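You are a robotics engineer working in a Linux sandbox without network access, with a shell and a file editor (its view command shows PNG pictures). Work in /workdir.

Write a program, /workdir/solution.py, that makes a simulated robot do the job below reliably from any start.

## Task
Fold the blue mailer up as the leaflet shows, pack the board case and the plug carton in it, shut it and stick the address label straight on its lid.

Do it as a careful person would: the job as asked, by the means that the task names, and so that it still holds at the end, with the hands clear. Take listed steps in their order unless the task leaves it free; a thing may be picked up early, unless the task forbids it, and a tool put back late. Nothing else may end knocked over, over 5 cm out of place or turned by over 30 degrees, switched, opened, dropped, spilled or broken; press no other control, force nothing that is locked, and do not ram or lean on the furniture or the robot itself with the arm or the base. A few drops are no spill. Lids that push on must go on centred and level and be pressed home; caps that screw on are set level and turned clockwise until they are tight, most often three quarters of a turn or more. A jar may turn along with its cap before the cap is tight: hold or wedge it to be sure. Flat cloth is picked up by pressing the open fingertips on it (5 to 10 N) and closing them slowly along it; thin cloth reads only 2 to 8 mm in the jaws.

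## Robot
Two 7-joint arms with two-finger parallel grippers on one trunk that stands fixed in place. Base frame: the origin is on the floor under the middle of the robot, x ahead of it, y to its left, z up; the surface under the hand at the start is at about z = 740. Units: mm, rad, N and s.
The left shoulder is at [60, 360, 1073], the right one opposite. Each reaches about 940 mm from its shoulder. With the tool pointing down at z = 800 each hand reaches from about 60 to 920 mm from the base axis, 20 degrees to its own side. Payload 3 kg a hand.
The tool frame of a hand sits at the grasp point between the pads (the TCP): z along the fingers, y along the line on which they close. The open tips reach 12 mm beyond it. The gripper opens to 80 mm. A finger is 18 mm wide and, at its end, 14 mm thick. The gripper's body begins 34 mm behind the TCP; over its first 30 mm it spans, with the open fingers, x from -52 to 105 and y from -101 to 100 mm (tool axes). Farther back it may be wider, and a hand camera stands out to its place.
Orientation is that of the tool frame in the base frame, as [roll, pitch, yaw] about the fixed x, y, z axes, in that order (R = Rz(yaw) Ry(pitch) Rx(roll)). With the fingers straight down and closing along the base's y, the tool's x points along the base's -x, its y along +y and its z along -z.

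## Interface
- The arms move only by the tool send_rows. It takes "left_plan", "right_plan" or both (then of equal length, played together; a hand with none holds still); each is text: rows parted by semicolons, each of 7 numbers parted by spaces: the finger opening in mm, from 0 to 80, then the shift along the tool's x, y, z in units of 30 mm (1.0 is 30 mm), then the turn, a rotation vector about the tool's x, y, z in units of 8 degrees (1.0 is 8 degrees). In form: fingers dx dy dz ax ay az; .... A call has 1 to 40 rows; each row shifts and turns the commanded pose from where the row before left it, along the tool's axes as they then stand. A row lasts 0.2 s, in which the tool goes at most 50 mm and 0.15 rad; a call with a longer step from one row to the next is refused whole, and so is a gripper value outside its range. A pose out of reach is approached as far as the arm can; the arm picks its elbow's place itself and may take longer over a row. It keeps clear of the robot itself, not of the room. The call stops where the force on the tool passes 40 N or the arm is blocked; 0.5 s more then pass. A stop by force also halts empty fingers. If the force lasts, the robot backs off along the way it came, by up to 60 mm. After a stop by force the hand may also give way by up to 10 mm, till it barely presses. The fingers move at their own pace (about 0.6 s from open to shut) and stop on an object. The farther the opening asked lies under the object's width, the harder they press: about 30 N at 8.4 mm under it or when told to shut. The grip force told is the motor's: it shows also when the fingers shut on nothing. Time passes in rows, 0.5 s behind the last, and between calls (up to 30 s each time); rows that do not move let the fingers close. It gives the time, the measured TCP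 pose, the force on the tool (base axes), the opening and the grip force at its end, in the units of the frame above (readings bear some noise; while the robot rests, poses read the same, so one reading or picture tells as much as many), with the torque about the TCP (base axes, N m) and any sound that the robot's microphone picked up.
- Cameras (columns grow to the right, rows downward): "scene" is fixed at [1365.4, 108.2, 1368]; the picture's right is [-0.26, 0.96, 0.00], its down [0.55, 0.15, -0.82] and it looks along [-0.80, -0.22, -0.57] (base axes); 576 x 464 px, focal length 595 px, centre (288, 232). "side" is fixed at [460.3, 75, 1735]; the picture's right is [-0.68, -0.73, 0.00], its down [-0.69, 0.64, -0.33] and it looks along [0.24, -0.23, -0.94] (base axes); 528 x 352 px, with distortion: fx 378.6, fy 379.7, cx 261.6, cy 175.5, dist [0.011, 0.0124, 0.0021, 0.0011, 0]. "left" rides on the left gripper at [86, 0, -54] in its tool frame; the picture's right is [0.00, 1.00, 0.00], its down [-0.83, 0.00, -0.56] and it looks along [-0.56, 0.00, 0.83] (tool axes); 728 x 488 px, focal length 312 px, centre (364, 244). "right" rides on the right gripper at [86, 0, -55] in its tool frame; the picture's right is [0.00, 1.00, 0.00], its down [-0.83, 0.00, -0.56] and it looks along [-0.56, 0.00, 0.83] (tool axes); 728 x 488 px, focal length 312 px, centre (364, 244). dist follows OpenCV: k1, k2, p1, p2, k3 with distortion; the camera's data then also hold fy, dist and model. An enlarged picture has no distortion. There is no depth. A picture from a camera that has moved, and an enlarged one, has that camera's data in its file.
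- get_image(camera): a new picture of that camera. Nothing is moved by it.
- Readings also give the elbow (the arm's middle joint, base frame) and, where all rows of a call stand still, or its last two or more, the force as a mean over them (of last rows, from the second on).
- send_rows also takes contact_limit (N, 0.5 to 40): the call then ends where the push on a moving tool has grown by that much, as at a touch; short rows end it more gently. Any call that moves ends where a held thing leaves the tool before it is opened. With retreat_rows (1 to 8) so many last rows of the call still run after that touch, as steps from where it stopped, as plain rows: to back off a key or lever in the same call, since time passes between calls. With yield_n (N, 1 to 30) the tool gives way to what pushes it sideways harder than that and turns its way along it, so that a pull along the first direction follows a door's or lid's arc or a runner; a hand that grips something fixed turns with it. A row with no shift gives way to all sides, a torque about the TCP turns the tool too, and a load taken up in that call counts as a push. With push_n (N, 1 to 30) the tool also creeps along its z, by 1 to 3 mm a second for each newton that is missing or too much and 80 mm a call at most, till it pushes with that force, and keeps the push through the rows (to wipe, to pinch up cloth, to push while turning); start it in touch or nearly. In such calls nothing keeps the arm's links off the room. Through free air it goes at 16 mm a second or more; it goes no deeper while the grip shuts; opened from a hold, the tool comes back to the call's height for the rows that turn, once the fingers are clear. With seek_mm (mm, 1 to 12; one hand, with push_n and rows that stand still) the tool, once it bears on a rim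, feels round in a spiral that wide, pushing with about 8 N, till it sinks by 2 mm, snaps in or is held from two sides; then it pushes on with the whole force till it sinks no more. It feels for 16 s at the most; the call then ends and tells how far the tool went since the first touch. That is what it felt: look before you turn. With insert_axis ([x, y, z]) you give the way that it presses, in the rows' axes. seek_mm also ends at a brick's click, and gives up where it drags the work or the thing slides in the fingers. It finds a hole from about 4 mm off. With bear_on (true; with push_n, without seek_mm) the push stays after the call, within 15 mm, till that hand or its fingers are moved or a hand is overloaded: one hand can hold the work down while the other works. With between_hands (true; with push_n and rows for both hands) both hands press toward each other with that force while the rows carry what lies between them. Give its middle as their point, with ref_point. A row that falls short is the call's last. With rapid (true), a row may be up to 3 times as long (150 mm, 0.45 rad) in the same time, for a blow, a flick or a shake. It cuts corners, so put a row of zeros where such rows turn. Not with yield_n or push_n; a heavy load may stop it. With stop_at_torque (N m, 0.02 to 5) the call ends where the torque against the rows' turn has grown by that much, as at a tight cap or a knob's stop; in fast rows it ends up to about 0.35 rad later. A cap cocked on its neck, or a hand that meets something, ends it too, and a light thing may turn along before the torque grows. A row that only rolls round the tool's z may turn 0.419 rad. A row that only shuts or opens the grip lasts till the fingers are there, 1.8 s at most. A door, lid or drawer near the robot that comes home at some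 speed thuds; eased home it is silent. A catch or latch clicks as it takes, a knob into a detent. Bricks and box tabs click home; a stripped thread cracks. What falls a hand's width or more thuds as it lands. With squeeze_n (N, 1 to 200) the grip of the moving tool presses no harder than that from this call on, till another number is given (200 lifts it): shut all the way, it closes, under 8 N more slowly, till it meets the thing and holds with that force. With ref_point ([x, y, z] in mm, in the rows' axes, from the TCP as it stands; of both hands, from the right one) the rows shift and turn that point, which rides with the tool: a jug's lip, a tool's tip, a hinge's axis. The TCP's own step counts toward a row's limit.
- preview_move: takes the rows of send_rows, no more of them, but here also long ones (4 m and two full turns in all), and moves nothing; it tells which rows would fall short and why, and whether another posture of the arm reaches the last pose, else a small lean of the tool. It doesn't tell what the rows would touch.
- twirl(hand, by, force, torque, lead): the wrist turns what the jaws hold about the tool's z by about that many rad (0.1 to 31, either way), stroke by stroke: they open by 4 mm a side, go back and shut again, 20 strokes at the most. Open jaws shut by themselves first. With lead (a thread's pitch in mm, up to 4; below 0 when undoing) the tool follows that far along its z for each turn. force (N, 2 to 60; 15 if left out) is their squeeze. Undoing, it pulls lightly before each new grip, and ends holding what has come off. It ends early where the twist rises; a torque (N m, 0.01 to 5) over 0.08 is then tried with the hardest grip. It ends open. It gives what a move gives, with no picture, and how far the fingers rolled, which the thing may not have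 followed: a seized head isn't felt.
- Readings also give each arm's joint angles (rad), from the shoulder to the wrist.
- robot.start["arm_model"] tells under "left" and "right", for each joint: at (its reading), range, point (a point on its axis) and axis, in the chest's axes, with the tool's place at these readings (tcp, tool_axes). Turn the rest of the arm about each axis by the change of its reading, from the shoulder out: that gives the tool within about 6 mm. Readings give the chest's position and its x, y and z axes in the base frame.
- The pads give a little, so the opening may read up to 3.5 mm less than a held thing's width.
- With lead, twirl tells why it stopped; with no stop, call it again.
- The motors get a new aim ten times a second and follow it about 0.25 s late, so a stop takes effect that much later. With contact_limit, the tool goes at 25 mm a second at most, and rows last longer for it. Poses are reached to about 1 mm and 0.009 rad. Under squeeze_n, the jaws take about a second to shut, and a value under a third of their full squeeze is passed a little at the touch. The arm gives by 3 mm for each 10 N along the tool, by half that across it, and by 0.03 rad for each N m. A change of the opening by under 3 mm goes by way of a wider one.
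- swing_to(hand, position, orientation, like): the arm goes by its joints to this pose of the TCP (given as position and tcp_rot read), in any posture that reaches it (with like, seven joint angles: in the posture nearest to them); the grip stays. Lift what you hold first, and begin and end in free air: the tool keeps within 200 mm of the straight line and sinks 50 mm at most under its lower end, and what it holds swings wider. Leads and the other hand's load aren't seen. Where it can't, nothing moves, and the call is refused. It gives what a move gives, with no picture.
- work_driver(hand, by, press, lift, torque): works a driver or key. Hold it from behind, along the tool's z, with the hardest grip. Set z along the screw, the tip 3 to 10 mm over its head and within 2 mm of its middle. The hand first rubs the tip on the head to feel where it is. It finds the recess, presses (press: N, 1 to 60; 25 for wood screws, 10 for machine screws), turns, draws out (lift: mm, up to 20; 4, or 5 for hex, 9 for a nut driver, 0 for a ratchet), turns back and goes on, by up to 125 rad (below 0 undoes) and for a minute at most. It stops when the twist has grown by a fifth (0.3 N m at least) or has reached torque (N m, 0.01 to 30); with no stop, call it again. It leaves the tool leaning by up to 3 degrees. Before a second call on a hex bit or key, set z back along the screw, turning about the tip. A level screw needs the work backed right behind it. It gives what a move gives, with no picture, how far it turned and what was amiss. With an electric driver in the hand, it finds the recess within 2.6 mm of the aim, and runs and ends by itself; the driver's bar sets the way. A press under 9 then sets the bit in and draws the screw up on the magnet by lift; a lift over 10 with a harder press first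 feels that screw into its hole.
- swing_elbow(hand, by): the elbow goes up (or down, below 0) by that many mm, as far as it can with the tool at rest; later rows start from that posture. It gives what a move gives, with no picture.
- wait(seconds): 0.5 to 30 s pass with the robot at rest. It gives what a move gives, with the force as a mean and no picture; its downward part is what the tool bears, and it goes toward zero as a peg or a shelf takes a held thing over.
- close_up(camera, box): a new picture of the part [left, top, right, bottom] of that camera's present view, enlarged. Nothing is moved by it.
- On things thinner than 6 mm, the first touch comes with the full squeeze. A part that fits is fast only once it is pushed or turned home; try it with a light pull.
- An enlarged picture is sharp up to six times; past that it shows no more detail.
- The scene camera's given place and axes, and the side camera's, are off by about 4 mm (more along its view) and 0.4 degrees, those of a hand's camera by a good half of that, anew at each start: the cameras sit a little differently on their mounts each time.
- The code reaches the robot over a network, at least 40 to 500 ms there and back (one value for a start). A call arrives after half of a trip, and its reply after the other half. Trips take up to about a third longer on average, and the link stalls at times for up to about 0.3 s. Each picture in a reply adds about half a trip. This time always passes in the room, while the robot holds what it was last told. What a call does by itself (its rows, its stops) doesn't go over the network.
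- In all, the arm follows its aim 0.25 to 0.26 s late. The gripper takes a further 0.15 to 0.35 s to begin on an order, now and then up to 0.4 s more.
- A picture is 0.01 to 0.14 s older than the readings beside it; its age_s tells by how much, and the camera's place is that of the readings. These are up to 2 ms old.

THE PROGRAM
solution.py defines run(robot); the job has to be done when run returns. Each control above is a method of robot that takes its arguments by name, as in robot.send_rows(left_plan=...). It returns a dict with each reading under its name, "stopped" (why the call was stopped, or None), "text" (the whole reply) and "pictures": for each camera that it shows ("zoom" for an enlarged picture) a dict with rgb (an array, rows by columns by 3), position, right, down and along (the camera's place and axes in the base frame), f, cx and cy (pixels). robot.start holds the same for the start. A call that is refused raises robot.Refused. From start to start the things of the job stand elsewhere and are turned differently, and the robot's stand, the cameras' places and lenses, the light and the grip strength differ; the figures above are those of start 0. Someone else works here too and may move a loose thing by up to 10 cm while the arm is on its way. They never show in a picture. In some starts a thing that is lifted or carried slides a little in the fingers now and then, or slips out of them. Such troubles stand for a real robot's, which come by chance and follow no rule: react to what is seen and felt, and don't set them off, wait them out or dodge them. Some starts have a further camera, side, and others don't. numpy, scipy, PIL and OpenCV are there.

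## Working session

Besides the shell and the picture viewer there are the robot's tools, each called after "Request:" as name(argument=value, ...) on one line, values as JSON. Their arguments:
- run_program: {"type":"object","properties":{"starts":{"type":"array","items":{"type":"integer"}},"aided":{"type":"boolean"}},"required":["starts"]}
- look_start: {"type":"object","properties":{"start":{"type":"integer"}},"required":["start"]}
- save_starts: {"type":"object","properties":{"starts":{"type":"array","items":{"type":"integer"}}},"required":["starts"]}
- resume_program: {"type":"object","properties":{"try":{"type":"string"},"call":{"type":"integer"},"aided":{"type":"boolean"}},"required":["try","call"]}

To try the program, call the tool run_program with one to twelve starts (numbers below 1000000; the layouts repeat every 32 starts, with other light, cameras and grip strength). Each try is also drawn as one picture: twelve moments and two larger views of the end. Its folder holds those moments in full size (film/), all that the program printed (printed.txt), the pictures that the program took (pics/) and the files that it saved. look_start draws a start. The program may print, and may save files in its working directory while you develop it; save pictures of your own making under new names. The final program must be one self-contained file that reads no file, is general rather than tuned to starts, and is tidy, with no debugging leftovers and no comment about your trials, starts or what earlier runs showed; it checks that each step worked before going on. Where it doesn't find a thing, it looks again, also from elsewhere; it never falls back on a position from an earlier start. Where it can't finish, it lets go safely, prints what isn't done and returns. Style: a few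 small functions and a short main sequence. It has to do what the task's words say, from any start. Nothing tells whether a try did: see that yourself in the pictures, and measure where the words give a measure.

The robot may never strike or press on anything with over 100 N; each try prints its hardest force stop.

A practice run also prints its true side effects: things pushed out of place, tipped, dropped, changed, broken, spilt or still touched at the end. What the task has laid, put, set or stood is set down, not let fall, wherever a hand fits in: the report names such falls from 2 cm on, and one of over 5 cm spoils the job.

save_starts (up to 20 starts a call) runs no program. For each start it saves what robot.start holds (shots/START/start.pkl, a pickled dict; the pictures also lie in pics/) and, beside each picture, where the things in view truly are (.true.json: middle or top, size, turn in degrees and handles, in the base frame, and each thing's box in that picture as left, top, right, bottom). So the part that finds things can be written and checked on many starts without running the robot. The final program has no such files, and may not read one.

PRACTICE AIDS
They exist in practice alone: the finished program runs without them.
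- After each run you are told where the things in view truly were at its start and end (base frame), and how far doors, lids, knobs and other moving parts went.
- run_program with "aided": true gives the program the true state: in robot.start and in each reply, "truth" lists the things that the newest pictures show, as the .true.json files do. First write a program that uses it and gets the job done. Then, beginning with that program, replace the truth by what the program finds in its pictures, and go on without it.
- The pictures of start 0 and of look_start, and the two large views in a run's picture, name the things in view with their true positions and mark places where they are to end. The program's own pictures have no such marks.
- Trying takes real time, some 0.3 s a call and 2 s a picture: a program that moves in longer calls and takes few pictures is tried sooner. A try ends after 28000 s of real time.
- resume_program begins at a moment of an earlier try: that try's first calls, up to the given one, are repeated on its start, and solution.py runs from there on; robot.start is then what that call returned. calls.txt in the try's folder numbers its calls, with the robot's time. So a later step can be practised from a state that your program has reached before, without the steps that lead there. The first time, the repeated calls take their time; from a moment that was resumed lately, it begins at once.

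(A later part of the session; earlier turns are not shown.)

Request:
run_program(starts=[79,80,95,57,43,38,33,35], aided=true)

```text
start 79: the program ran to its end; ended at 954 s after 480 calls; force stops 0; side effects: none; picture: runs/062_start79/film.png
truly, at the start (base frame, mm): blue mailer middle [616.0, 3.0, 741.0], turned -155.0 degrees; board case middle [841.0, -167.0, 748.0], turned -101.0 degrees; blue mailer inside top [617.0, -1.0, 743.0], turned -155.0 degrees; plug carton middle [862.0, -57.0, 748.0], turned -86.0 degrees; address label middle [381.0, -174.0, 815.0], turned 162.0 degrees; leaflet middle [645.0, -433.0, 873.0], turned 180.0 degrees; blue mailer right lid wing middle [594.0, -196.0, 741.0], turned to 0.0 degrees (shut 90.0, open 0.0); blue mailer tuck flap middle [721.0, -225.0, 741.0], turned to -0.0 degrees (shut 90.0, open 0.0); blue mailer lid middle [687.0, -152.0, 741.0], turned to -0.0 degrees (shut 90.0, open 0.0); blue mailer right back ear middle [547.0, -122.0, 741.0], turned to 0.0 degrees (shut 90.0, open 0.0); blue mailer front wall middle [580.0, 80.0, 741.0], turned to 0.0 degrees (shut 90.0, open 0.0); blue mailer back wall middle [652.0, -75.0, 741.0], turned to -0.0 degrees (shut 90.0, open 0.0); blue mailer left front ear middle [684.0, 128.0, 741.0], turned to -0.0 degrees (shut 90.0, open 0.0); blue mailer left lid wing middle [782.0, -109.0, 741.0], turned to 0.0 degrees (shut 90.0, open 0.0); label feeder middle [368.0, -213.0, 777.0], turned 162.0 degrees; blue mailer right front ear middle [476.0, 31.0, 741.0], turned to -0.0 degrees (shut 90.0, open 0.0)
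truly, at the end (base frame, mm): blue mailer middle [582.0, 7.0, 741.0], turned -90.0 degrees; board case middle [584.0, -29.0, 751.0], turned -179.0 degrees; blue mailer inside top [586.0, 7.0, 743.0], turned -90.0 degrees; plug carton middle [581.0, 43.0, 751.0], turned -180.0 degrees; address label middle [587.0, -13.0, 800.0], turned -89.0 degrees; blue mailer left wall top middle [582.0, 97.0, 800.0], turned to 91.7 degrees (shut 90.0, open 0.0); blue mailer left outer wall middle [582.0, 101.0, 771.0], turned to 89.5 degrees (shut 90.0, open 0.0); blue mailer left front ear middle [551.0, 97.0, 769.0], turned to 89.5 degrees (shut 90.0, open 0.0); blue mailer left inner wall middle [582.0, 94.0, 771.0], turned to 87.6 degrees (shut 90.0, open 0.0); blue mailer left lid wing middle [587.0, 84.0, 777.0], turned to 102.8 degrees (shut 90.0, open 0.0); blue mailer left back ear middle [615.0, 97.0, 771.0], turned to 89.5 degrees (shut 90.0, open 0.0); blue mailer right wall top middle [581.0, -83.0, 801.0], turned to 89.0 degrees (shut 90.0, open 0.0); blue mailer right outer wall middle [581.0, -86.0, 771.0], turned to 89.5 degrees (shut 90.0, open 0.0); blue mailer right back ear middle [614.0, -83.0, 771.0], turned to 89.5 degrees (shut 90.0, open 0.0); blue mailer right inner wall middle [581.0, -79.0, 772.0], turned to 90.3 degrees (shut 90.0, open 0.0); blue mailer right lid wing middle [586.0, -70.0, 777.0], turned to 102.9 degrees (shut 90.0, open 0.0)
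truly, parts that move: blue mailer right lid wing turns from 90 (shut) to 0 (open) degrees: 0 at the start, -1.8 to 172 on the way, 102.9 at the end; blue mailer tuck flap turns from 90 (shut) to 0 (open) degrees: -0 at the start, -0 to 115.7 on the way, 83.5 at the end; blue mailer lid turns from 90 (shut) to 0 (open) degrees: -0 at the start, -5.8 to 95.6 on the way, 95.6 at the end; blue mailer right back ear turns from 90 (shut) to 0 (open) degrees: 0 at the start, -73.8 to 149.3 on the way, 89.5 at the end; blue mailer front wall turns from 90 (shut) to 0 (open) degrees: 0 at the start, 0 to 145.9 on the way, 91.1 at the end; blue mailer back wall turns from 90 (shut) to 0 (open) degrees: -0 at the start, -0 to 160.9 on the way, 86.8 at the end; blue mailer left front ear turns from 90 (shut) to 0 (open) degrees: -0 at the start, -26.8 to 161.4 on the way, 89.5 at the end; blue mailer left lid wing turns from 90 (shut) to 0 (open) degrees: 0 at the start, 0 to 172 on the way, 102.8 at the end
The mailer is packed, shut and labelled.

start 80: the program ran to its end; ended at 1027 s after 475 calls; force stops 1, the hardest at 40 N; side effects: none; picture: runs/062_start80/film.png
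truly, at the start (base frame, mm): blue mailer middle [568.0, -140.0, 741.0], turned -176.0 degrees; board case middle [834.0, -288.0, 748.0], turned 62.0 degrees; blue mailer inside top [568.0, -144.0, 743.0], turned -176.0 degrees; plug carton middle [832.0, -41.0, 748.0], turned 146.0 degrees; address label middle [358.0, -240.0, 815.0], turned 177.0 degrees; label feeder middle [356.0, -281.0, 777.0], turned 177.0 degrees; blue mailer right lid wing middle [475.0, -318.0, 741.0], turned to 0.0 degrees (shut 90.0, open 0.0); blue mailer right back ear middle [459.0, -232.0, 741.0], turned to 0.0 degrees (shut 90.0, open 0.0); blue mailer lid middle [579.0, -311.0, 741.0], turned to -0.0 degrees (shut 90.0, open 0.0); blue mailer tuck flap middle [584.0, -391.0, 741.0], turned to -0.0 degrees (shut 90.0, open 0.0); leaflet middle [637.0, -525.0, 873.0], turned -179.0 degrees; blue mailer back wall middle [573.0, -226.0, 741.0], turned to -0.0 degrees (shut 90.0, open 0.0); blue mailer right outer wall middle [445.0, -148.0, 741.0], turned to -0.0 degrees (shut 90.0, open 0.0); blue mailer right wall top middle [412.0, -151.0, 741.0], turned to 0.0 degrees (shut 90.0, open 0.0); blue mailer right inner wall middle [380.0, -153.0, 741.0], turned to 0.0 degrees (shut 90.0, open 0.0); blue mailer left lid wing middle [682.0, -305.0, 741.0], turned to 0.0 degrees (shut 90.0, open 0.0)
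truly, at the end (base frame, mm): blue mailer middle [561.0, -97.0, 741.0], turned -90.0 degrees; board case middle [563.0, -127.0, 751.0], turned 0.0 degrees; blue mailer inside top [565.0, -97.0, 743.0], turned -90.0 degrees; plug carton middle [562.0, -60.0, 751.0], turned 180.0 degrees; address label middle [562.0, -120.0, 799.0], turned -90.0 degrees; blue mailer left wall top middle [561.0, -6.0, 801.0], turned to 89.4 degrees (shut 90.0, open 0.0); blue mailer left outer wall middle [561.0, -3.0, 771.0], turned to 89.5 degrees (shut 90.0, open 0.0); blue mailer left front ear middle [529.0, -6.0, 769.0], turned to 89.5 degrees (shut 90.0, open 0.0); blue mailer left inner wall middle [561.0, -10.0, 772.0], turned to 89.9 degrees (shut 90.0, open 0.0); blue mailer left lid wing middle [568.0, -19.0, 777.0], turned to 102.9 degrees (shut 90.0, open 0.0); blue mailer left back ear middle [595.0, -6.0, 772.0], turned to 89.4 degrees (shut 90.0, open 0.0); blue mailer right wall top middle [561.0, -187.0, 800.0], turned to 92.4 degrees (shut 90.0, open 0.0); blue mailer right outer wall middle [561.0, -190.0, 771.0], turned to 89.5 degrees (shut 90.0, open 0.0); blue mailer right back ear middle [595.0, -187.0, 772.0], turned to 89.4 degrees (shut 90.0, open 0.0); blue mailer right inner wall middle [561.0, -183.0, 771.0], turned to 86.9 degrees (shut 90.0, open 0.0); blue mailer lid middle [568.0, -97.0, 798.0], turned to 97.9 degrees (shut 90.0, open 0.0)
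truly, parts that move: blue mailer right lid wing turns from 90 (shut) to 0 (open) degrees: 0 at the start, -1.8 to 172 on the way, 102.9 at the end; blue mailer right back ear turns from 90 (shut) to 0 (open) degrees: 0 at the start, -73.3 to 150.2 on the way, 89.4 at the end; blue mailer lid turns from 90 (shut) to 0 (open) degrees: -0 at the start, -6 to 97.9 on the way, 97.9 at the end; blue mailer tuck flap turns from 90 (shut) to 0 (open) degrees: -0 at the start, -0 to 111.1 on the way, 80.9 at the end; blue mailer back wall turns from 90 (shut) to 0 (open) degrees: -0 at the start, -0 to 160.7 on the way, 84.5 at the end; blue mailer right outer wall turns from 90 (shut) to 0 (open) degrees: -0 at the start, -0.1 to 90.4 on the way, 89.5 at the end; blue mailer right wall top turns from 90 (shut) to 0 (open) degrees: 0 at the start, -2.3 to 98.9 on the way, 92.4 at the end; blue mailer right inner wall turns from 90 (shut) to 0 (open) degrees: 0 at the start, -0.5 to 106.5 on the way, 86.9 at the end
The mailer is packed, shut and labelled.

start 95: the program ran to its end; ended at 1021 s after 498 calls; force stops 0; side effects: none; picture: runs/062_start95/film.png
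truly, at the start (base frame, mm): blue mailer middle [639.0, -99.0, 741.0], turned -163.0 degrees; board case middle [847.0, -323.0, 748.0], turned -49.0 degrees; blue mailer inside top [640.0, -103.0, 743.0], turned -163.0 degrees; plug carton middle [909.0, -191.0, 748.0], turned 42.0 degrees; address label middle [413.0, -243.0, 815.0], turned -178.0 degrees; label feeder middle [414.0, -284.0, 777.0], turned -178.0 degrees; leaflet middle [691.0, -531.0, 873.0], turned 179.0 degrees; blue mailer right lid wing middle [588.0, -293.0, 741.0], turned to 0.0 degrees (shut 90.0, open 0.0); blue mailer left front ear middle [725.0, 15.0, 741.0], turned to -0.0 degrees (shut 90.0, open 0.0); blue mailer front wall middle [614.0, -17.0, 741.0], turned to 0.0 degrees (shut 90.0, open 0.0); blue mailer right back ear middle [553.0, -213.0, 741.0], turned to 0.0 degrees (shut 90.0, open 0.0); blue mailer left outer wall middle [757.0, -64.0, 741.0], turned to -0.0 degrees (shut 90.0, open 0.0); blue mailer left wall top middle [788.0, -55.0, 741.0], turned to 0.0 degrees (shut 90.0, open 0.0); blue mailer left inner wall middle [819.0, -45.0, 741.0], turned to 0.0 degrees (shut 90.0, open 0.0); blue mailer right inner wall middle [459.0, -153.0, 741.0], turned to 0.0 degrees (shut 90.0, open 0.0); blue mailer tuck flap middle [711.0, -340.0, 741.0], turned to -0.0 degrees (shut 90.0, open 0.0)
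truly, at the end (base frame, mm): blue mailer middle [615.0, -94.0, 741.0], turned -90.0 degrees; board case middle [618.0, -128.0, 751.0], turned 0.0 degrees; blue mailer inside top [619.0, -94.0, 743.0], turned -90.0 degrees; plug carton middle [615.0, -58.0, 751.0], turned 0.0 degrees; address label middle [620.0, -115.0, 800.0], turned -90.0 degrees; blue mailer left wall top middle [615.0, -4.0, 801.0], turned to 90.0 degrees (shut 90.0, open 0.0); blue mailer left outer wall middle [615.0, 0.0, 771.0], turned to 89.5 degrees (shut 90.0, open 0.0); blue mailer left front ear middle [584.0, -4.0, 769.0], turned to 89.5 degrees (shut 90.0, open 0.0); blue mailer left inner wall middle [615.0, -7.0, 772.0], turned to 89.3 degrees (shut 90.0, open 0.0); blue mailer left lid wing middle [623.0, -16.0, 777.0], turned to 102.3 degrees (shut 90.0, open 0.0); blue mailer left back ear middle [650.0, -4.0, 772.0], turned to 89.4 degrees (shut 90.0, open 0.0); blue mailer right wall top middle [615.0, -184.0, 801.0], turned to 88.0 degrees (shut 90.0, open 0.0); blue mailer right outer wall middle [615.0, -187.0, 771.0], turned to 89.5 degrees (shut 90.0, open 0.0); blue mailer right back ear middle [649.0, -184.0, 772.0], turned to 89.4 degrees (shut 90.0, open 0.0); blue mailer right inner wall middle [615.0, -180.0, 772.0], turned to 91.3 degrees (shut 90.0, open 0.0); blue mailer right lid wing middle [622.0, -171.0, 777.0], turned to 103.0 degrees (shut 90.0, open 0.0)
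truly, parts that move: blue mailer right lid wing turns from 90 (shut) to 0 (open) degrees: 0 at the start, -2.2 to 172 on the way, 103 at the end; blue mailer left front ear turns from 90 (shut) to 0 (open) degrees: -0 at the start, -21.8 to 154 on the way, 89.5 at the end; blue mailer front wall turns from 90 (shut) to 0 (open) degrees: 0 at the start, -0.2 to 144.2 on the way, 91 at the end; blue mailer right back ear turns from 90 (shut) to 0 (open) degrees: 0 at the start, -71.5 to 148.8 on the way, 89.4 at the end; blue mailer left outer wall turns from 90 (shut) to 0 (open) degrees: -0 at the start, -0.4 to 90.4 on the way, 89.5 at the end; blue mailer left wall top turns from 90 (shut) to 0 (open) degrees: 0 at the start, 0 to 99.2 on the way, 90 at the end; blue mailer left inner wall turns from 90 (shut) to 0 (open) degrees: 0 at the start, 0 to 115.1 on the way, 89.3 at the end; blue mailer right inner wall turns from 90 (shut) to 0 (open) degrees: 0 at the start, 0 to 113.4 on the way, 91.3 at the end
The mailer is packed, shut and labelled.

start 57: the program ran to its end; ended at 1213 s after 531 calls; force stops 0; side effects: none; picture: runs/062_start57/film.png
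truly, at the start (base frame, mm): blue mailer middle [596.0, -106.0, 741.0], turned -165.0 degrees; board case middle [814.0, -328.0, 748.0], turned -78.0 degrees; blue mailer inside top [597.0, -110.0, 743.0], turned -165.0 degrees; plug carton middle [861.0, -68.0, 748.0], turned 111.0 degrees; address label middle [357.0, -246.0, 815.0], turned -176.0 degrees; label feeder middle [360.0, -287.0, 777.0], turned -176.0 degrees; blue mailer right front ear middle [463.0, -53.0, 741.0], turned to -0.0 degrees (shut 90.0, open 0.0); blue mailer right lid wing middle [538.0, -298.0, 741.0], turned to 0.0 degrees (shut 90.0, open 0.0); blue mailer front wall middle [574.0, -23.0, 741.0], turned to 0.0 degrees (shut 90.0, open 0.0); leaflet middle [645.0, -533.0, 873.0], turned 180.0 degrees; blue mailer right wall top middle [445.0, -145.0, 741.0], turned to 0.0 degrees (shut 90.0, open 0.0); blue mailer right outer wall middle [477.0, -137.0, 741.0], turned to -0.0 degrees (shut 90.0, open 0.0); blue mailer right inner wall middle [414.0, -153.0, 741.0], turned to 0.0 degrees (shut 90.0, open 0.0); blue mailer right back ear middle [506.0, -217.0, 741.0], turned to 0.0 degrees (shut 90.0, open 0.0); blue mailer tuck flap middle [659.0, -349.0, 741.0], turned to -0.0 degrees (shut 90.0, open 0.0); blue mailer lid middle [639.0, -271.0, 741.0], turned to -0.0 degrees (shut 90.0, open 0.0)
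truly, at the end (base frame, mm): blue mailer middle [556.0, -95.0, 741.0], turned -89.0 degrees; board case middle [561.0, -129.0, 751.0], turned 1.0 degrees; blue mailer inside top [560.0, -95.0, 743.0], turned -89.0 degrees; plug carton middle [557.0, -58.0, 751.0], turned -180.0 degrees; address label middle [559.0, -118.0, 800.0], turned -90.0 degrees; blue mailer left wall top middle [555.0, -5.0, 801.0], turned to 87.4 degrees (shut 90.0, open 0.0); blue mailer left outer wall middle [555.0, -2.0, 771.0], turned to 89.5 degrees (shut 90.0, open 0.0); blue mailer left front ear middle [524.0, -6.0, 769.0], turned to 89.5 degrees (shut 90.0, open 0.0); blue mailer left inner wall middle [555.0, -9.0, 772.0], turned to 91.9 degrees (shut 90.0, open 0.0); blue mailer left lid wing middle [562.0, -18.0, 777.0], turned to 102.9 degrees (shut 90.0, open 0.0); blue mailer left back ear middle [589.0, -5.0, 772.0], turned to 89.4 degrees (shut 90.0, open 0.0); blue mailer right wall top middle [556.0, -186.0, 800.0], turned to 90.6 degrees (shut 90.0, open 0.0); blue mailer right outer wall middle [556.0, -189.0, 771.0], turned to 89.5 degrees (shut 90.0, open 0.0); blue mailer right back ear middle [591.0, -185.0, 772.0], turned to 89.4 degrees (shut 90.0, open 0.0); blue mailer right inner wall middle [556.0, -182.0, 771.0], turned to 88.7 degrees (shut 90.0, open 0.0); blue mailer right lid wing middle [564.0, -172.0, 777.0], turned to 102.9 degrees (shut 90.0, open 0.0)
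truly, parts that move: blue mailer right front ear turns from 90 (shut) to 0 (open) degrees: -0 at the start, -23.3 to 167.4 on the way, 89.5 at the end; blue mailer right lid wing turns from 90 (shut) to 0 (open) degrees: 0 at the start, -2.3 to 172 on the way, 102.9 at the end; blue mailer front wall turns from 90 (shut) to 0 (open) degrees: 0 at the start, 0 to 144.7 on the way, 91 at the end; blue mailer right wall top turns from 90 (shut) to 0 (open) degrees: 0 at the start, -0.4 to 98.9 on the way, 90.6 at the end; blue mailer right outer wall turns from 90 (shut) to 0 (open) degrees: -0 at the start, -0.4 to 90.4 on the way, 89.5 at the end; blue mailer right inner wall turns from 90 (shut) to 0 (open) degrees: 0 at the start, 0 to 110.9 on the way, 88.7 at the end; blue mailer right back ear turns from 90 (shut) to 0 (open) degrees: 0 at the start, -72.4 to 149.3 on the way, 89.4 at the end; blue mailer tuck flap turns from 90 (shut) to 0 (open) degrees: -0 at the start, -0 to 111.9 on the way, 80.7 at the end
Trouble in packing the board case: the board case has slipped out of the fingers
The mailer is packed, shut and labelled.

start 43: the program ran to its end; ended at 1357 s after 564 calls; force stops 0; side effects: none; picture: runs/062_start43/film.png
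truly, at the start (base frame, mm): blue mailer middle [575.0, -16.0, 741.0], turned -168.0 degrees; board case middle [774.0, -242.0, 748.0], turned -176.0 degrees; blue mailer inside top [576.0, -20.0, 743.0], turned -168.0 degrees; plug carton middle [791.0, -90.0, 748.0], turned -20.0 degrees; address label middle [365.0, -208.0, 815.0], turned -166.0 degrees; blue mailer right front ear middle [445.0, 42.0, 741.0], turned to -0.0 degrees (shut 90.0, open 0.0); blue mailer front wall middle [557.0, 67.0, 741.0], turned to 0.0 degrees (shut 90.0, open 0.0); blue mailer right outer wall middle [455.0, -42.0, 741.0], turned to -0.0 degrees (shut 90.0, open 0.0); blue mailer right wall top middle [423.0, -49.0, 741.0], turned to 0.0 degrees (shut 90.0, open 0.0); blue mailer right inner wall middle [391.0, -56.0, 741.0], turned to 0.0 degrees (shut 90.0, open 0.0); blue mailer left front ear middle [670.0, 90.0, 741.0], turned to -0.0 degrees (shut 90.0, open 0.0); label feeder middle [375.0, -248.0, 777.0], turned -166.0 degrees; blue mailer right back ear middle [481.0, -123.0, 741.0], turned to 0.0 degrees (shut 90.0, open 0.0); blue mailer back wall middle [593.0, -101.0, 741.0], turned to -0.0 degrees (shut 90.0, open 0.0); blue mailer left outer wall middle [695.0, 9.0, 741.0], turned to -0.0 degrees (shut 90.0, open 0.0); blue mailer right lid wing middle [510.0, -206.0, 741.0], turned to 0.0 degrees (shut 90.0, open 0.0)
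truly, at the end (base frame, mm): blue mailer middle [739.0, 40.0, 741.0], turned -63.0 degrees; board case middle [749.0, -2.0, 751.0], turned -152.0 degrees; blue mailer inside top [742.0, 42.0, 743.0], turned -63.0 degrees; plug carton middle [720.0, 83.0, 751.0], turned 27.0 degrees; address label middle [750.0, 22.0, 800.0], turned -63.0 degrees; blue mailer lid middle [739.0, 40.0, 798.0], turned to 91.4 degrees (shut 90.0, open 0.0); blue mailer tuck flap middle [691.0, 15.0, 770.0], turned to 88.1 degrees (shut 90.0, open 0.0); blue mailer front wall middle [688.0, 14.0, 771.0], turned to 89.3 degrees (shut 90.0, open 0.0); blue mailer right wall top middle [780.0, -40.0, 800.0], turned to 91.2 degrees (shut 90.0, open 0.0); blue mailer right lid wing middle [775.0, -29.0, 777.0], turned to 102.6 degrees (shut 90.0, open 0.0); blue mailer right inner wall middle [778.0, -37.0, 771.0], turned to 88.1 degrees (shut 90.0, open 0.0); blue mailer right outer wall middle [782.0, -43.0, 771.0], turned to 89.5 degrees (shut 90.0, open 0.0); blue mailer back wall middle [788.0, 65.0, 771.0], turned to 91.0 degrees (shut 90.0, open 0.0); blue mailer right back ear middle [808.0, -26.0, 769.0], turned to 89.5 degrees (shut 90.0, open 0.0); blue mailer left lid wing middle [704.0, 109.0, 777.0], turned to 102.6 degrees (shut 90.0, open 0.0); blue mailer left wall top middle [697.0, 120.0, 801.0], turned to 87.5 degrees (shut 90.0, open 0.0)
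truly, parts that move: blue mailer right front ear turns from 90 (shut) to 0 (open) degrees: -0 at the start, -27.9 to 164.1 on the way, 89.5 at the end; blue mailer front wall turns from 90 (shut) to 0 (open) degrees: 0 at the start, 0 to 146.3 on the way, 89.3 at the end; blue mailer right outer wall turns from 90 (shut) to 0 (open) degrees: -0 at the start, -0.6 to 90.4 on the way, 89.5 at the end; blue mailer right wall top turns from 90 (shut) to 0 (open) degrees: 0 at the start, -0.4 to 98.6 on the way, 91.2 at the end; blue mailer right inner wall turns from 90 (shut) to 0 (open) degrees: 0 at the start, 0 to 110.5 on the way, 88.1 at the end; blue mailer left front ear turns from 90 (shut) to 0 (open) degrees: -0 at the start, -27.9 to 163.4 on the way, 89.5 at the end; blue mailer right back ear turns from 90 (shut) to 0 (open) degrees: 0 at the start, -74.4 to 148.9 on the way, 89.5 at the end; blue mailer back wall turns from 90 (shut) to 0 (open) degrees: -0 at the start, -0 to 161 on the way, 91 at the end
Trouble in shutting the lid: the flap does not go behind the front wall
The mailer is packed, shut and labelled.

start 38: the program ran to its end; ended at 948 s after 472 calls; force stops 0; side effects: none; picture: runs/062_start38/film.png
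truly, at the start (base frame, mm): blue mailer middle [631.0, -26.0, 741.0], turned 158.0 degrees; board case middle [790.0, -224.0, 748.0], turned 113.0 degrees; blue mailer inside top [629.0, -30.0, 743.0], turned 158.0 degrees; plug carton middle [843.0, 35.0, 748.0], turned -79.0 degrees; address label middle [349.0, -183.0, 815.0], turned -177.0 degrees; blue mailer right front ear middle [557.0, 96.0, 741.0], turned to -0.0 degrees (shut 90.0, open 0.0); leaflet middle [645.0, -433.0, 873.0], turned 180.0 degrees; blue mailer tuck flap middle [536.0, -258.0, 741.0], turned to -0.0 degrees (shut 90.0, open 0.0); blue mailer front wall middle [663.0, 53.0, 741.0], turned to 0.0 degrees (shut 90.0, open 0.0); blue mailer lid middle [566.0, -184.0, 741.0], turned to -0.0 degrees (shut 90.0, open 0.0); blue mailer left lid wing middle [662.0, -224.0, 741.0], turned to 0.0 degrees (shut 90.0, open 0.0); blue mailer right outer wall middle [517.0, 21.0, 741.0], turned to -0.0 degrees (shut 90.0, open 0.0); blue mailer right wall top middle [486.0, 33.0, 741.0], turned to 0.0 degrees (shut 90.0, open 0.0); blue mailer right inner wall middle [457.0, 45.0, 741.0], turned to 0.0 degrees (shut 90.0, open 0.0); blue mailer right lid wing middle [470.0, -145.0, 741.0], turned to 0.0 degrees (shut 90.0, open 0.0); label feeder middle [351.0, -224.0, 777.0], turned -177.0 degrees
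truly, at the end (base frame, mm): blue mailer middle [552.0, 3.0, 741.0], turned -90.0 degrees; board case middle [556.0, -28.0, 751.0], turned -180.0 degrees; blue mailer inside top [556.0, 3.0, 743.0], turned -90.0 degrees; plug carton middle [555.0, 40.0, 751.0], turned 1.0 degrees; address label middle [557.0, -18.0, 800.0], turned -90.0 degrees; blue mailer left wall top middle [551.0, 93.0, 801.0], turned to 88.6 degrees (shut 90.0, open 0.0); blue mailer left outer wall middle [551.0, 96.0, 771.0], turned to 89.5 degrees (shut 90.0, open 0.0); blue mailer left inner wall middle [551.0, 89.0, 772.0], turned to 90.7 degrees (shut 90.0, open 0.0); blue mailer left front ear middle [520.0, 92.0, 769.0], turned to 89.5 degrees (shut 90.0, open 0.0); blue mailer left lid wing middle [557.0, 80.0, 777.0], turned to 102.9 degrees (shut 90.0, open 0.0); blue mailer left back ear middle [585.0, 93.0, 771.0], turned to 89.5 degrees (shut 90.0, open 0.0); blue mailer right wall top middle [552.0, -88.0, 800.0], turned to 92.3 degrees (shut 90.0, open 0.0); blue mailer right outer wall middle [552.0, -91.0, 771.0], turned to 89.5 degrees (shut 90.0, open 0.0); blue mailer right back ear middle [586.0, -87.0, 771.0], turned to 89.5 degrees (shut 90.0, open 0.0); blue mailer right inner wall middle [552.0, -84.0, 771.0], turned to 87.0 degrees (shut 90.0, open 0.0); blue mailer right lid wing middle [558.0, -75.0, 777.0], turned to 102.9 degrees (shut 90.0, open 0.0)
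truly, parts that move: blue mailer right front ear turns from 90 (shut) to 0 (open) degrees: -0 at the start, -24.6 to 161.6 on the way, 89.5 at the end; blue mailer tuck flap turns from 90 (shut) to 0 (open) degrees: -0 at the start, -0 to 114.9 on the way, 83 at the end; blue mailer front wall turns from 90 (shut) to 0 (open) degrees: 0 at the start, 0 to 145.1 on the way, 91 at the end; blue mailer lid turns from 90 (shut) to 0 (open) degrees: -0 at the start, -4.9 to 96.1 on the way, 96.1 at the end; blue mailer left lid wing turns from 90 (shut) to 0 (open) degrees: 0 at the start, 0 to 172 on the way, 102.9 at the end; blue mailer right outer wall turns from 90 (shut) to 0 (open) degrees: -0 at the start, -0.4 to 90.5 on the way, 89.5 at the end; blue mailer right wall top turns from 90 (shut) to 0 (open) degrees: 0 at the start, -0.4 to 99.3 on the way, 92.3 at the end; blue mailer right inner wall turns from 90 (shut) to 0 (open) degrees: 0 at the start, 0 to 112.8 on the way, 87 at the end
The mailer is packed, shut and labelled.

start 33: the program ran to its end; ended at 934 s after 444 calls; force stops 0; side effects: none; picture: runs/062_start33/film.png
truly, at the start (base frame, mm): blue mailer middle [559.0, 6.0, 741.0], turned 173.0 degrees; board case middle [825.0, -239.0, 748.0], turned -91.0 degrees; blue mailer inside top [558.0, 2.0, 743.0], turned 173.0 degrees; plug carton middle [716.0, -242.0, 748.0], turned 84.0 degrees; address label middle [366.0, -193.0, 815.0], turned 173.0 degrees; blue mailer front wall middle [570.0, 91.0, 741.0], turned to 0.0 degrees (shut 90.0, open 0.0); leaflet middle [676.0, -426.0, 873.0], turned 180.0 degrees; blue mailer right front ear middle [456.0, 105.0, 741.0], turned to -0.0 degrees (shut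 90.0, open 0.0); blue mailer left front ear middle [683.0, 76.0, 741.0], turned to -0.0 degrees (shut 90.0, open 0.0); label feeder middle [361.0, -233.0, 777.0], turned 173.0 degrees; blue mailer tuck flap middle [526.0, -243.0, 741.0], turned to -0.0 degrees (shut 90.0, open 0.0); blue mailer right outer wall middle [437.0, 22.0, 741.0], turned to -0.0 degrees (shut 90.0, open 0.0); blue mailer right wall top middle [404.0, 26.0, 741.0], turned to 0.0 degrees (shut 90.0, open 0.0); blue mailer left outer wall middle [681.0, -9.0, 741.0], turned to -0.0 degrees (shut 90.0, open 0.0); blue mailer right inner wall middle [372.0, 31.0, 741.0], turned to 0.0 degrees (shut 90.0, open 0.0); blue mailer left wall top middle [713.0, -14.0, 741.0], turned to 0.0 degrees (shut 90.0, open 0.0)
truly, at the end (base frame, mm): blue mailer middle [570.0, 9.0, 741.0], turned -89.0 degrees; board case middle [571.0, -27.0, 751.0], turned -179.0 degrees; blue mailer inside top [574.0, 9.0, 743.0], turned -89.0 degrees; plug carton middle [571.0, 46.0, 751.0], turned 0.0 degrees; address label middle [573.0, -12.0, 800.0], turned -88.0 degrees; blue mailer left wall top middle [569.0, 100.0, 800.0], turned to 91.4 degrees (shut 90.0, open 0.0); blue mailer left outer wall middle [568.0, 103.0, 771.0], turned to 89.5 degrees (shut 90.0, open 0.0); blue mailer left front ear middle [538.0, 99.0, 769.0], turned to 89.5 degrees (shut 90.0, open 0.0); blue mailer left inner wall middle [569.0, 96.0, 771.0], turned to 87.9 degrees (shut 90.0, open 0.0); blue mailer left lid wing middle [574.0, 87.0, 777.0], turned to 102.9 degrees (shut 90.0, open 0.0); blue mailer left back ear middle [602.0, 100.0, 771.0], turned to 89.5 degrees (shut 90.0, open 0.0); blue mailer right wall top middle [571.0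, -81.0, 800.0], turned to 92.5 degrees (shut 90.0, open 0.0); blue mailer right outer wall middle [571.0, -84.0, 771.0], turned to 89.5 degrees (shut 90.0, open 0.0); blue mailer right back ear middle [604.0, -80.0, 771.0], turned to 89.5 degrees (shut 90.0, open 0.0); blue mailer right inner wall middle [571.0, -77.0, 771.0], turned to 86.8 degrees (shut 90.0, open 0.0); blue mailer right lid wing middle [576.0, -68.0, 777.0], turned to 102.8 degrees (shut 90.0, open 0.0)
truly, parts that move: blue mailer front wall turns from 90 (shut) to 0 (open) degrees: 0 at the start, 0 to 144.6 on the way, 91.1 at the end; blue mailer right front ear turns from 90 (shut) to 0 (open) degrees: -0 at the start, -23 to 162.1 on the way, 89.5 at the end; blue mailer left front ear turns from 90 (shut) to 0 (open) degrees: -0 at the start, -23 to 157.5 on the way, 89.5 at the end; blue mailer tuck flap turns from 90 (shut) to 0 (open) degrees: -0 at the start, -0 to 115.7 on the way, 83 at the end; blue mailer right outer wall turns from 90 (shut) to 0 (open) degrees: -0 at the start, -0 to 90.4 on the way, 89.5 at the end; blue mailer right wall top turns from 90 (shut) to 0 (open) degrees: 0 at the start, -0.4 to 98.5 on the way, 92.5 at the end; blue mailer left outer wall turns from 90 (shut) to 0 (open) degrees: -0 at the start, -0 to 90.4 on the way, 89.5 at the end; blue mailer right inner wall turns from 90 (shut) to 0 (open) degrees: 0 at the start, 0 to 111.2 on the way, 86.8 at the end
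The mailer is packed, shut and labelled.

start 35: the program ran to its end; ended at 1106 s after 526 calls; force stops 0; side effects: none; picture: runs/062_start35/film.png
truly, at the start (base frame, mm): blue mailer middle [593.0, -6.0, 741.0], turned 165.0 degrees; board case middle [833.0, -216.0, 748.0], turned -13.0 degrees; blue mailer inside top [592.0, -10.0, 743.0], turned 165.0 degrees; plug carton middle [847.0, 15.0, 748.0], turned -76.0 degrees; address label middle [378.0, -203.0, 815.0], turned 175.0 degrees; label feeder middle [375.0, -244.0, 777.0], turned 175.0 degrees; blue mailer tuck flap middle [530.0, -249.0, 741.0], turned to -0.0 degrees (shut 90.0, open 0.0); blue mailer lid middle [550.0, -171.0, 741.0], turned to -0.0 degrees (shut 90.0, open 0.0); blue mailer right lid wing middle [450.0, -145.0, 741.0], turned to 0.0 degrees (shut 90.0, open 0.0); blue mailer back wall middle [572.0, -89.0, 741.0], turned to -0.0 degrees (shut 90.0, open 0.0); blue mailer right back ear middle [461.0, -59.0, 741.0], turned to 0.0 degrees (shut 90.0, open 0.0); blue mailer left lid wing middle [651.0, -198.0, 741.0], turned to 0.0 degrees (shut 90.0, open 0.0); blue mailer right front ear middle [504.0, 105.0, 741.0], turned to -0.0 degrees (shut 90.0, open 0.0); leaflet middle [652.0, -432.0, 873.0], turned -180.0 degrees; blue mailer front wall middle [615.0, 77.0, 741.0], turned to 0.0 degrees (shut 90.0, open 0.0); blue mailer left back ear middle [683.0, -117.0, 741.0], turned to 0.0 degrees (shut 90.0, open 0.0)
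truly, at the end (base frame, mm): blue mailer middle [581.0, 7.0, 741.0], turned -89.0 degrees; board case middle [583.0, -23.0, 751.0], turned 0.0 degrees; blue mailer inside top [585.0, 7.0, 743.0], turned -89.0 degrees; plug carton middle [584.0, 45.0, 751.0], turned 1.0 degrees; address label middle [584.0, -12.0, 800.0], turned -89.0 degrees; blue mailer left wall top middle [580.0, 97.0, 801.0], turned to 89.1 degrees (shut 90.0, open 0.0); blue mailer left outer wall middle [580.0, 100.0, 771.0], turned to 89.5 degrees (shut 90.0, open 0.0); blue mailer left front ear middle [549.0, 96.0, 769.0], turned to 89.5 degrees (shut 90.0, open 0.0); blue mailer left inner wall middle [580.0, 93.0, 772.0], turned to 90.2 degrees (shut 90.0, open 0.0); blue mailer left lid wing middle [588.0, 84.0, 777.0], turned to 102.9 degrees (shut 90.0, open 0.0); blue mailer left back ear middle [615.0, 97.0, 772.0], turned to 89.4 degrees (shut 90.0, open 0.0); blue mailer right wall top middle [582.0, -84.0, 800.0], turned to 92.1 degrees (shut 90.0, open 0.0); blue mailer right outer wall middle [582.0, -87.0, 771.0], turned to 89.5 degrees (shut 90.0, open 0.0); blue mailer right back ear middle [617.0, -83.0, 772.0], turned to 89.4 degrees (shut 90.0, open 0.0); blue mailer right inner wall middle [582.0, -80.0, 771.0], turned to 87.2 degrees (shut 90.0, open 0.0); blue mailer right lid wing middle [589.0, -70.0, 777.0], turned to 102.9 degrees (shut 90.0, open 0.0)
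truly, parts that move: blue mailer tuck flap turns from 90 (shut) to 0 (open) degrees: -0 at the start, -0 to 109.4 on the way, 80.8 at the end; blue mailer lid turns from 90 (shut) to 0 (open) degrees: -0 at the start, -5.4 to 98 on the way, 98 at the end; blue mailer right lid wing turns from 90 (shut) to 0 (open) degrees: 0 at the start, -2.3 to 172 on the way, 102.9 at the end; blue mailer back wall turns from 90 (shut) to 0 (open) degrees: -0 at the start, -0 to 160.5 on the way, 84.4 at the end; blue mailer right back ear turns from 90 (shut) to 0 (open) degrees: 0 at the start, -72.6 to 152.5 on the way, 89.4 at the end; blue mailer left lid wing turns from 90 (shut) to 0 (open) degrees: 0 at the start, 0 to 172 on the way, 102.9 at the end; blue mailer right front ear turns from 90 (shut) to 0 (open) degrees: -0 at the start, -25.9 to 165.9 on the way, 89.5 at the end; blue mailer front wall turns from 90 (shut) to 0 (open) degrees: 0 at the start, -0.1 to 145.6 on the way, 91 at the end
Trouble in turning the other ears in: an ear has sprung back
The mailer is packed, shut and labelled.
```

```bash
cd /workdir; cp -r dev dev_062; sed -i 's/|slid)/)/' sm; ./sm 062 20; for n in 57 43 35; do ./lg $n 'STEP|PRINT' 60 062 | awk '{printf "%s:%s ",$2,$(NF-1)}'; echo; done
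```

```text
1.raise_front 19/23/23/26/24/24/22/22  1.press 19/21/20/19/22/19/18/21  2.raise_back 19/19/22/17/21/22/20/20  7.lock_side 19/20/22/21/19/16/20/17  12.shut_lid 25/25/27/27/24/25/24/24  12.hold_wall_down 23/21/19/14/21/21/23/16  12.press 25/26/25/25/25/26/25/27  12.swing_lid 24/23/24/23/25/24/24/27  12.crease_flap 23/22/23/22/23/24/24/26  12.tuck_flap 26/26/27/26/24/24/24/25
35: #124 lock_side left the tool; the commanded pose is now the measured one 
35: Trouble in turning the other ears in: an ear has sprung back
35: #231 lock_side left the tool; the commanded pose is now the measured one 
43: #121 lock_side left the tool; the commanded pose is now the measured one 
43: Trouble in shutting the lid: the flap does not go behind the front wall
43: #468 swing_lid out of reach, approached as far as the arm can: row 3 (row 3: the arm is stretched
43: #534 lay_label out of reach, approached as far as the arm can: row 21 (row 21: the arm is stretch
43: #535 lay_label out of reach, approached as far as the arm can: row 2 (row 2: the arm is stretched
43: #557 rub_label out of reach, approached as far as the arm can: row 1 (row 1: the arm would meet t
57: Trouble in packing the board case: the board case has slipped out of the fingers
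80: #32 lift_edge out of reach, approached as far as the arm can: row 23 (row 23: the arm would meet
80: #36 raise_front limit at 40 N (the readings are from after the stop); the commanded pose is no
80: #182 lock_side left the tool; the commanded pose is now the measured one stops so far: 1, the hard
95: #130 lock_side left the tool; the commanded pose is now the measured one 
95: #133 lock_side left the tool; the commanded pose is now the measured one 
95: #201 lock_side left the tool; the commanded pose is now the measured one 
95: #202 lock_side left the tool; the commanded pose is now the measured one 
95: #204 lock_side left the tool; the commanded pose is now the measured one 
95: #207 lock_side left the tool; the commanded pose is now the measured one 
0:0 1:19.1] 2:56 3:73 4:84 5:111 6:146 7:176 8:209 9:223 Trouble:case 9:249 10:299 11:376 12:430 13:478 The:and 
0:0 1:121.9] 2:53 3:71 4:82 5:108 6:145 7:176 8:210 9:224 10:259 11:330 12:385 Trouble:go 12:461 13:510 The:and 
0:0 1:123.8] 2:56 3:74 4:84 5:109 6:147 Trouble:has 6:185 7:215 8:253 9:267 10:315 11:374 12:424 13:471 The:and 
```

```bash
cd /workdir && RUN=062 ./lc 43 385 472 135 | grep -v -E 'swing_lid|bear<|back_off' | sed 's/ frontE.*//' | head -75
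```

```text
SEE mailer True cpu1 (565,5,-270) err(-0,-1,0.2) front=91 back=91 lid=-0 flap=1
STEP 12 shut_lid() call 385 t938 
#386 shut_lid t944 R[-198 31 261] g0 f[-0 0 -0] 
#387 hold_wall_down t947 L[92 -0 72] g70 f[-0 -0 0] 
#388 press<hold_wall_down t950 L[98 -1 58] g70 f[0 0 13] 
#394 crease_flap t971 fl[3 1 18] R[-28 90 41] g0 f[-1 0 11 ] L=87 T=43 
#395 crease_flap t974 fl[2 0 19] R[-26 95 25] g0 f[-0 2 15] T=55 M[565,5,742]/90/0 
#396 crease_flap t975 fl[4 1 19] R[-27 98 18] g0 f[0 1 0] T=49 M[566,5,741]/90/0 
#397 crease_flap t978 fl[3 0 19] R[-29 87 24] g0 f[-0 3 0] L=80 T=67 M[567,5,741]/90/0 
#398 crease_flap t980 R[-27 74 41] g0 f[-0 0 0] L=67 T=45 M[586,0,741]/93/0 
#399 crease_flap t982 R[-26 70 55] g0 f[-1 0 0] L=63 T=40 M[589,0,741]/93/0 
#400 crease_flap t985 R[-26 63 65] g0 f[0 0 0] L=59 T=38 M[593,-1,741]/94/0 
#401 crease_flap t987 R[-26 50 72] g0 f[1 0 1 ] L=53 T=34 M[600,-1,741]/96/0 
#402 crease_flap t989 R[-25 38 75 ] g0 f[0 0 0] L=49 T=36 M[604,-1,741]/95/0 
#403 crease_flap wait 
#404 crease_flap t1001 R[-39 78 139] g0 f[0 -0 0] T=34 
SEE mailer True cpu2 (603,-1,-265) err(-1,-0,0.4) front=91 back=92 lid=51 flap=33
#408 bear t1007 L[107 28 39] g70 f[0 -0 0] 
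#409 bear t1008 L[107 28 32] g70 f[0 0 0] 
#410 bear t1010 L[107 26 24] g70 f[0 0 0] 
#411 bear t1012 L[108 27 15] g70 f[-0 0 -0] 
#412 tuck_flap t1016 R[-27 66 117] g0 f[0 1 0] L=46 M[617,0,741]/97/0 
#413 tuck_flap t1018 R[-27 63 106 ] g0 f[-0 -0 -1 ] M[618,0,741]/97/0 
#414 tuck_flap t1020 R[-27 58 100] g0 f[-0 0 0] T=37 M[622,1,742]/98/0 
#415 tuck_flap t1022 R[-27 51 94] g0 f[0 1 -0] T=39 M[631,3,741]/99/0 
#416 tuck_flap t1024 R[-27 46 91] g0 f[-0 1 -0] L=49 M[637,4,741]/100/0 
#417 tuck_flap t1026 R[-27 48 81] g0 f[-0 1 0] L=52 M[640,5,741]/101/0 
#418 tuck_flap t1028 R[-28 51 70] g0 f[-0 0 0] L=55 T=37 M[641,5,741]/102/0 
#419 tuck_flap t1030 R[-27 52 65] g0 f[-0 -0 0] T=35 
#420 tuck_flap t1032 R[-27 55 62] g0 f[0 0 -0] 
#421 tuck_flap t1037 R[-39 80 142 ] g0 f[0 0 -0] L=53 
SEE mailer True cpu4 (641,5,-258) err(0,-0,-0.4) front=90 back=92 lid=53 flap=33
#425 bear t1044 L[111 54 8 ] g70 f[-0 0 -0] 
#426 bear t1046 L[111 53 5] g70 f[1 4 15] 
#427 bear t1048 L[111 53 5] g70 f[2 3 22] 
#428 bear t1049 L[111 53 5] g70 f[1 3 25] 
#429 tuck_flap t1053 fl[3 5 25] R[-26 63 118] g0 f[0 0 0] M[668,12,741]/105/0 
#430 tuck_flap t1056 fl[3 4 25] R[-26 63 106] g0 f[0 -0 -0] 
#431 tuck_flap t1058 fl[4 4 24] R[-26 59 100] g0 f[0 0 0 ] 
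#432 tuck_flap t1060 fl[3 4 25] R[-27 52 94] g0 f[0 -0 0] L=49 M[669,13,741]/106/0 
#433 tuck_flap t1062 fl[2 4 25] R[-27 44 91 ] g0 f[-0 -0 0] T=37 M[677,15,741]/106/0 
#434 tuck_flap t1064 fl[3 4 24] R[-26 44 80] g0 f[0 1 0] L=53 M[681,17,741]/108/0 
#435 tuck_flap t1066 fl[3 4 25] R[-26 48 70] g0 f[0 0 0] T=34 
#436 tuck_flap t1068 fl[3 4 25] R[-27 50 65] g0 f[-0 -0 -0] L=55 
#437 tuck_flap t1070 fl[3 4 25] R[-26 56 61] g0 f[0 0 0] 
#438 tuck_flap t1074 fl[2 4 25] R[-40 79 140] g0 f[-0 -0 -0] L=53 
SEE mailer True cpu1 (680,17,-252) err(-1,0,-0.1) front=88 back=92 lid=52 flap=33
#442 tuck_flap t1082 fl[3 4 25] R[-27 65 119] g0 f[0 1 -0] T=40 M[706,29,741]/112/0 
#443 tuck_flap t1084 fl[4 4 24] R[-26 63 107] g0 f[-0 0 0] L=59 M[712,33,741]/113/0 
#444 tuck_flap t1087 fl[3 4 25] R[-25 57 100] g0 f[0 1 0] L=61 M[717,36,741]/113/0 
#445 tuck_flap t1089 fl[4 4 24] R[-27 52 96] g0 f[0 1 -0] M[723,39,741]/114/0 
#446 tuck_flap t1091 fl[3 5 25] R[-26 41 89] g0 f[-0 0 -1 ] L=64 T=43 M[732,44,741]/116/0 
#447 tuck_flap t1094 fl[3 4 26] R[-27 43 81 ] g0 f[0 0 0] L=68 T=41 
#448 tuck_flap t1096 fl[3 4 25] R[-27 46 71] g0 f[0 -0 1] L=52 T=34 
#449 tuck_flap t1098 fl[4 4 25] R[-27 49 64] g0 f[0 -0 0] L=54 
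#450 tuck_flap t1100 fl[3 4 25] R[-27 54 62] g0 f[0 -0 -0] 
#451 tuck_flap t1104 fl[3 3 25] R[-40 78 140] g0 f[0 -0 -0] 
SEE mailer True cpu1 (732,44,-245) err(0,-0,-0.6) front=108 back=93 lid=51 flap=33
PRINT Trouble in shutting the lid: the flap does not go behind the front wall
SEE mailer True cpu1 (732,44,-244) err(-0,-0,-0.2) front=97 back=92 lid=53 flap=32
STEP 12 shut_lid() call 461 t1119 
#462 shut_lid t1125 R[-196 31 261] g0 f[1 -0 0] 
#463 hold_wall_down t1128 L[94 0 72 ] g70 f[-0 0 -0] 
#464 press<hold_wall_down t1130 L[94 -0 59] g70 f[1 2 13] M[732,44,742]/116/0 
#471 crease_flap t1150 fl[2 0 22] R[-27 91 35] g0 f[-0 1 4 ] L=81 T=64 
#472 crease_flap t1153 fl[3 0 21] R[-26 95 19] g0 f[-1 0 0] T=54 
```

```bash
cd /workdir && RUN=062 ./lc 35 147 215 150 | grep -E 'SEE|STEP|PRINT|e[bf]r=|back_off|slide' | sed 's/ err([^)]*)//' | head -40; ./lg 35 'SEE mailer' 330 062 | sed -n 8,11p | cut -c60-; RUN=062 Q=1 ./lc 80 29 42 170
```

```text
SEE mailer True cpu1 (613,12,-91) front=89 back=86 lid=-0 flap=7 frontE+=90 backE+=90 side+=90 backE-=-42 
STEP 6 turn_ears_in(-1,) call 147 t348 
#153 slide<place_mailer t362 R[-52 58 39] g3 f[0 1 6] M[573,12,742]/-91/0 
SEE mailer True cpu4 (572,13,-91) front=88 back=85 lid=1 flap=5 frontE+=90 backE+=90 side+=90 backE-=-42 
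#158 fold_ears t374 L[116 -102 40] g80 f[0 -1 0] fr[-4 2 4] M[573,10,741]/-91/0 ebr=28 
#159 fold_ears t378 L[155 -36 35 ] g80 f[-0 0 -0] fr[-3 0 6] M[572,10,742]/-91/0 ebr=4 
#162 fold_ears t384 L[115 -8 34] g68 f[0 -0 -0] fr[-2 1 6] ebr=24 
#163 fold_ears t386 L[101 -1 35] g59 f[0 -1 -0] fr[-2 0 7] ebr=49 
#164 fold_ears t387 L[82 1 32 ] g52 f[1 0 -0] fr[-2 1 5] ebr=78 
#166 fold_ears t391 L[61 -0 30] g48 f[0 -0 -0] fr[-3 1 7] B=91 M[571,11,742]/-91/0 ebr=105 
#167 fold_ears t393 L[44 -10 31] g48 f[0 0 0] fr[-1 2 5] M[571,11,742]/-90/0 ebr=127 
#168 fold_ears t395 L[32 -24 30] g48 f[0 0 0] fr[-1 1 5] ebr=147 
#172 fold_ears t412 L[153 26 31 ] g78 f[9 2 0] fr[-2 -2 7] M[569,10,742]/-89/0 ebr=86 efr=76 
#173 fold_ears t415 L[117 27 30] g80 f[0 -0 0] fr[-4 0 6] M[572,9,742]/-91/0 efr=166 
SEE mailer True cpu5 (570,13,-91) front=87 back=89 lid=5 flap=0 frontE+=90 backE+=90 side+=90 frontE-=90 backE-=47 
PRINT Trouble in turning the other ears in: an ear has sprung back
#179 back_off t432 L[615 197 129] g80 f[0 -0 -0] fr[0 -3 6] M[571,11,742]/-91/0 
#180 back_off t433 L[615 197 129] g80 f[0 0 0] fr[0 -1 6] 
#181 back_off t436 R[626 -43 38] g15 f[-0 1 -0] M[571,11,741]/-91/0 
#182 back_off t439 R[625 -87 99 ] g80 f[0 -0 0] 
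SEE mailer True cpu1 (570,13,-91) front=94 back=91 lid=0 flap=4 frontE+=90 backE+=90 side+=89 frontE-=90 backE-=47 side-=-1 
STEP 6 turn_ears_in(-1,) call 185 t439 
#191 slide<place_mailer t451 R[-49 55 39] g3 f[1 1 6] M[569,11,742]/-91/0 
SEE mailer True cpu1 (568,13,-91) front=94 back=89 lid=5 flap=0 frontE+=90 backE+=90 side+=89 frontE-=90 backE-=47 side-=-1 
#198 fold_ears t466 L[124 -33 30] g80 f[-1 -0 -1] fr[1 -1 5] efr=97 
#201 fold_ears t472 L[102 -2 36] g59 f[-0 -0 -0] fr[0 0 5] efr=119 
#202 fold_ears t474 L[82 0 33 ] g52 f[0 -0 -0] fr[1 -1 4] efr=141 
#203 fold_ears t476 L[60 -2 31] g48 f[-0 0 0] fr[1 -1 6] ebr=108 efr=97 
#204 fold_ears t478 L[43 -11 31] g48 f[0 0 -0] fr[1 0 5] M[569,9,742]/-91/0 ebr=130 
#205 fold_ears t480 L[31 -25 30] g48 f[0 0 -0] fr[0 0 5] ebr=152 
#207 fold_ears t490 L[164 83 91] g80 f[-0 0 0] fr[1 -1 6] M[570,9,742]/-91/0 efr=85 
#209 fold_ears t497 L[152 22 30] g80 f[0 1 0] fr[1 0 6] ebr=90 efr=88 
#210 fold_ears t501 L[118 23 31] g80 f[-1 -1 0] fr[0 0 5] M[570,10,742]/-91/0 efr=152 
SEE mailer True cpu1 (569,11,-91) front=99 back=88 lid=5 flap=0 frontE+=90 backE+=90 side+=89 frontE-=90 backE-=173 side-=-1 
STEP 7 roll_side(-1,) call 215 t510 
55] front=88 back=85 lid=1 flap=5 frontE+=90 backE+=90 side+=90 backE-=-42 || B=86 F=91 Il=89 Ol=90 Or=1 T=1 Tl=91 ebl=90 ebr=-41 efl=90 efr=-12 wr=-1
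57] front=87 back=89 lid=5 flap=0 frontE+=90 backE+=90 side+=90 frontE-=90 backE-=47 || B=91 F=90 Il=89 Ol=90 T=1 Tl=90 ebl=90 ebr=86 efl=90 efr=166 wr=-1
nt=94 back=91 lid=0 flap=4 frontE+=90 backE+=90 side+=89 frontE-=90 backE-=47 side-=-1 || B=91 F=90 Il=89 Ol=90 T=1 Tl=90 ebl=90 ebr=86 efl=90 efr=166 wr=-1
t=94 back=89 lid=5 flap=0 frontE+=90 backE+=90 side+=89 frontE-=90 backE-=47 side-=-1 || B=91 F=90 Il=89 Ol=90 T=1 Tl=90 ebl=90 ebr=86 efl=90 efr=166 wr=-1
#29 lift_edge<crease_back t47 L[55 127 1] g0 f[-0 1 -0] fr[-3 0 14] 
#30 nudge<lift_edge t48 L[55 126 1] g0 f[0 3 1 ] fr[-3 -1 16] M[568,-141,746]/3/4 
#31 nudge<lift_edge t50 L[55 126 1] g0 f[0 4 0 ] fr[-4 -1 14] M[568,-141,745]/3/4 
#32 lift_edge<crease_back t55 L[55 -25 152] g0 f[0 0 0] fr[-4 0 15] B=82 F=5 Tr=-2 M[572,-190,797]/3/82 left hand out of reach, approached as far as the arm can: row 23 (
#33 crease_back t57 L[54 149 60] g0 f[0 0 -0] fr[-3 0 16] B=35 F=1 M[569,-151,774]/3/35 
#34 raise_front t61 L[53 104 43] g0 f[-0 0 -0] R[-5 8 56] g76 f[0 -1 0 ] 
#35 raise_front t65 L[54 106 27] g0 f[1 2 -3] R[-3 12 14] g76 f[-1 0 12 ] B=32 F=24 Or=2 M[569,-142,750]/3/9 
#36 press<raise_front t66 fl[0 2 -1] R[-3 12 7 ] g76 f[-2 -1 4] F=39 M[570,-143,743]/2/1 stopped in row 4 (right hand): the force on the tool passed its limit at 40 N (th
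#37 press<raise_front t67 L[53 105 29] g0 f[1 2 -2] fr[-3 -2 6] M[570,-143,744]/2/2 
#38 press<raise_front t69 fl[0 1 -4] R[-3 12 5] g76 f[-1 -0 20] F=44 M[570,-143,741]/2/0 
#39 raise_front t74 L[51 105 29] g0 f[0 0 -0] fr[-2 -2 20] 
#40 raise_front t76 R[-5 -30 10] g76 f[1 0 -0] M[570,-143,742]/2/1 
#41 press<raise_front t79 R[-5 -31 4] g76 f[-9 -2 19] M[570,-143,741]/2/0 
#42 bear<press t80 R[-5 -31 4] g76 f[-3 -1 17] 
```

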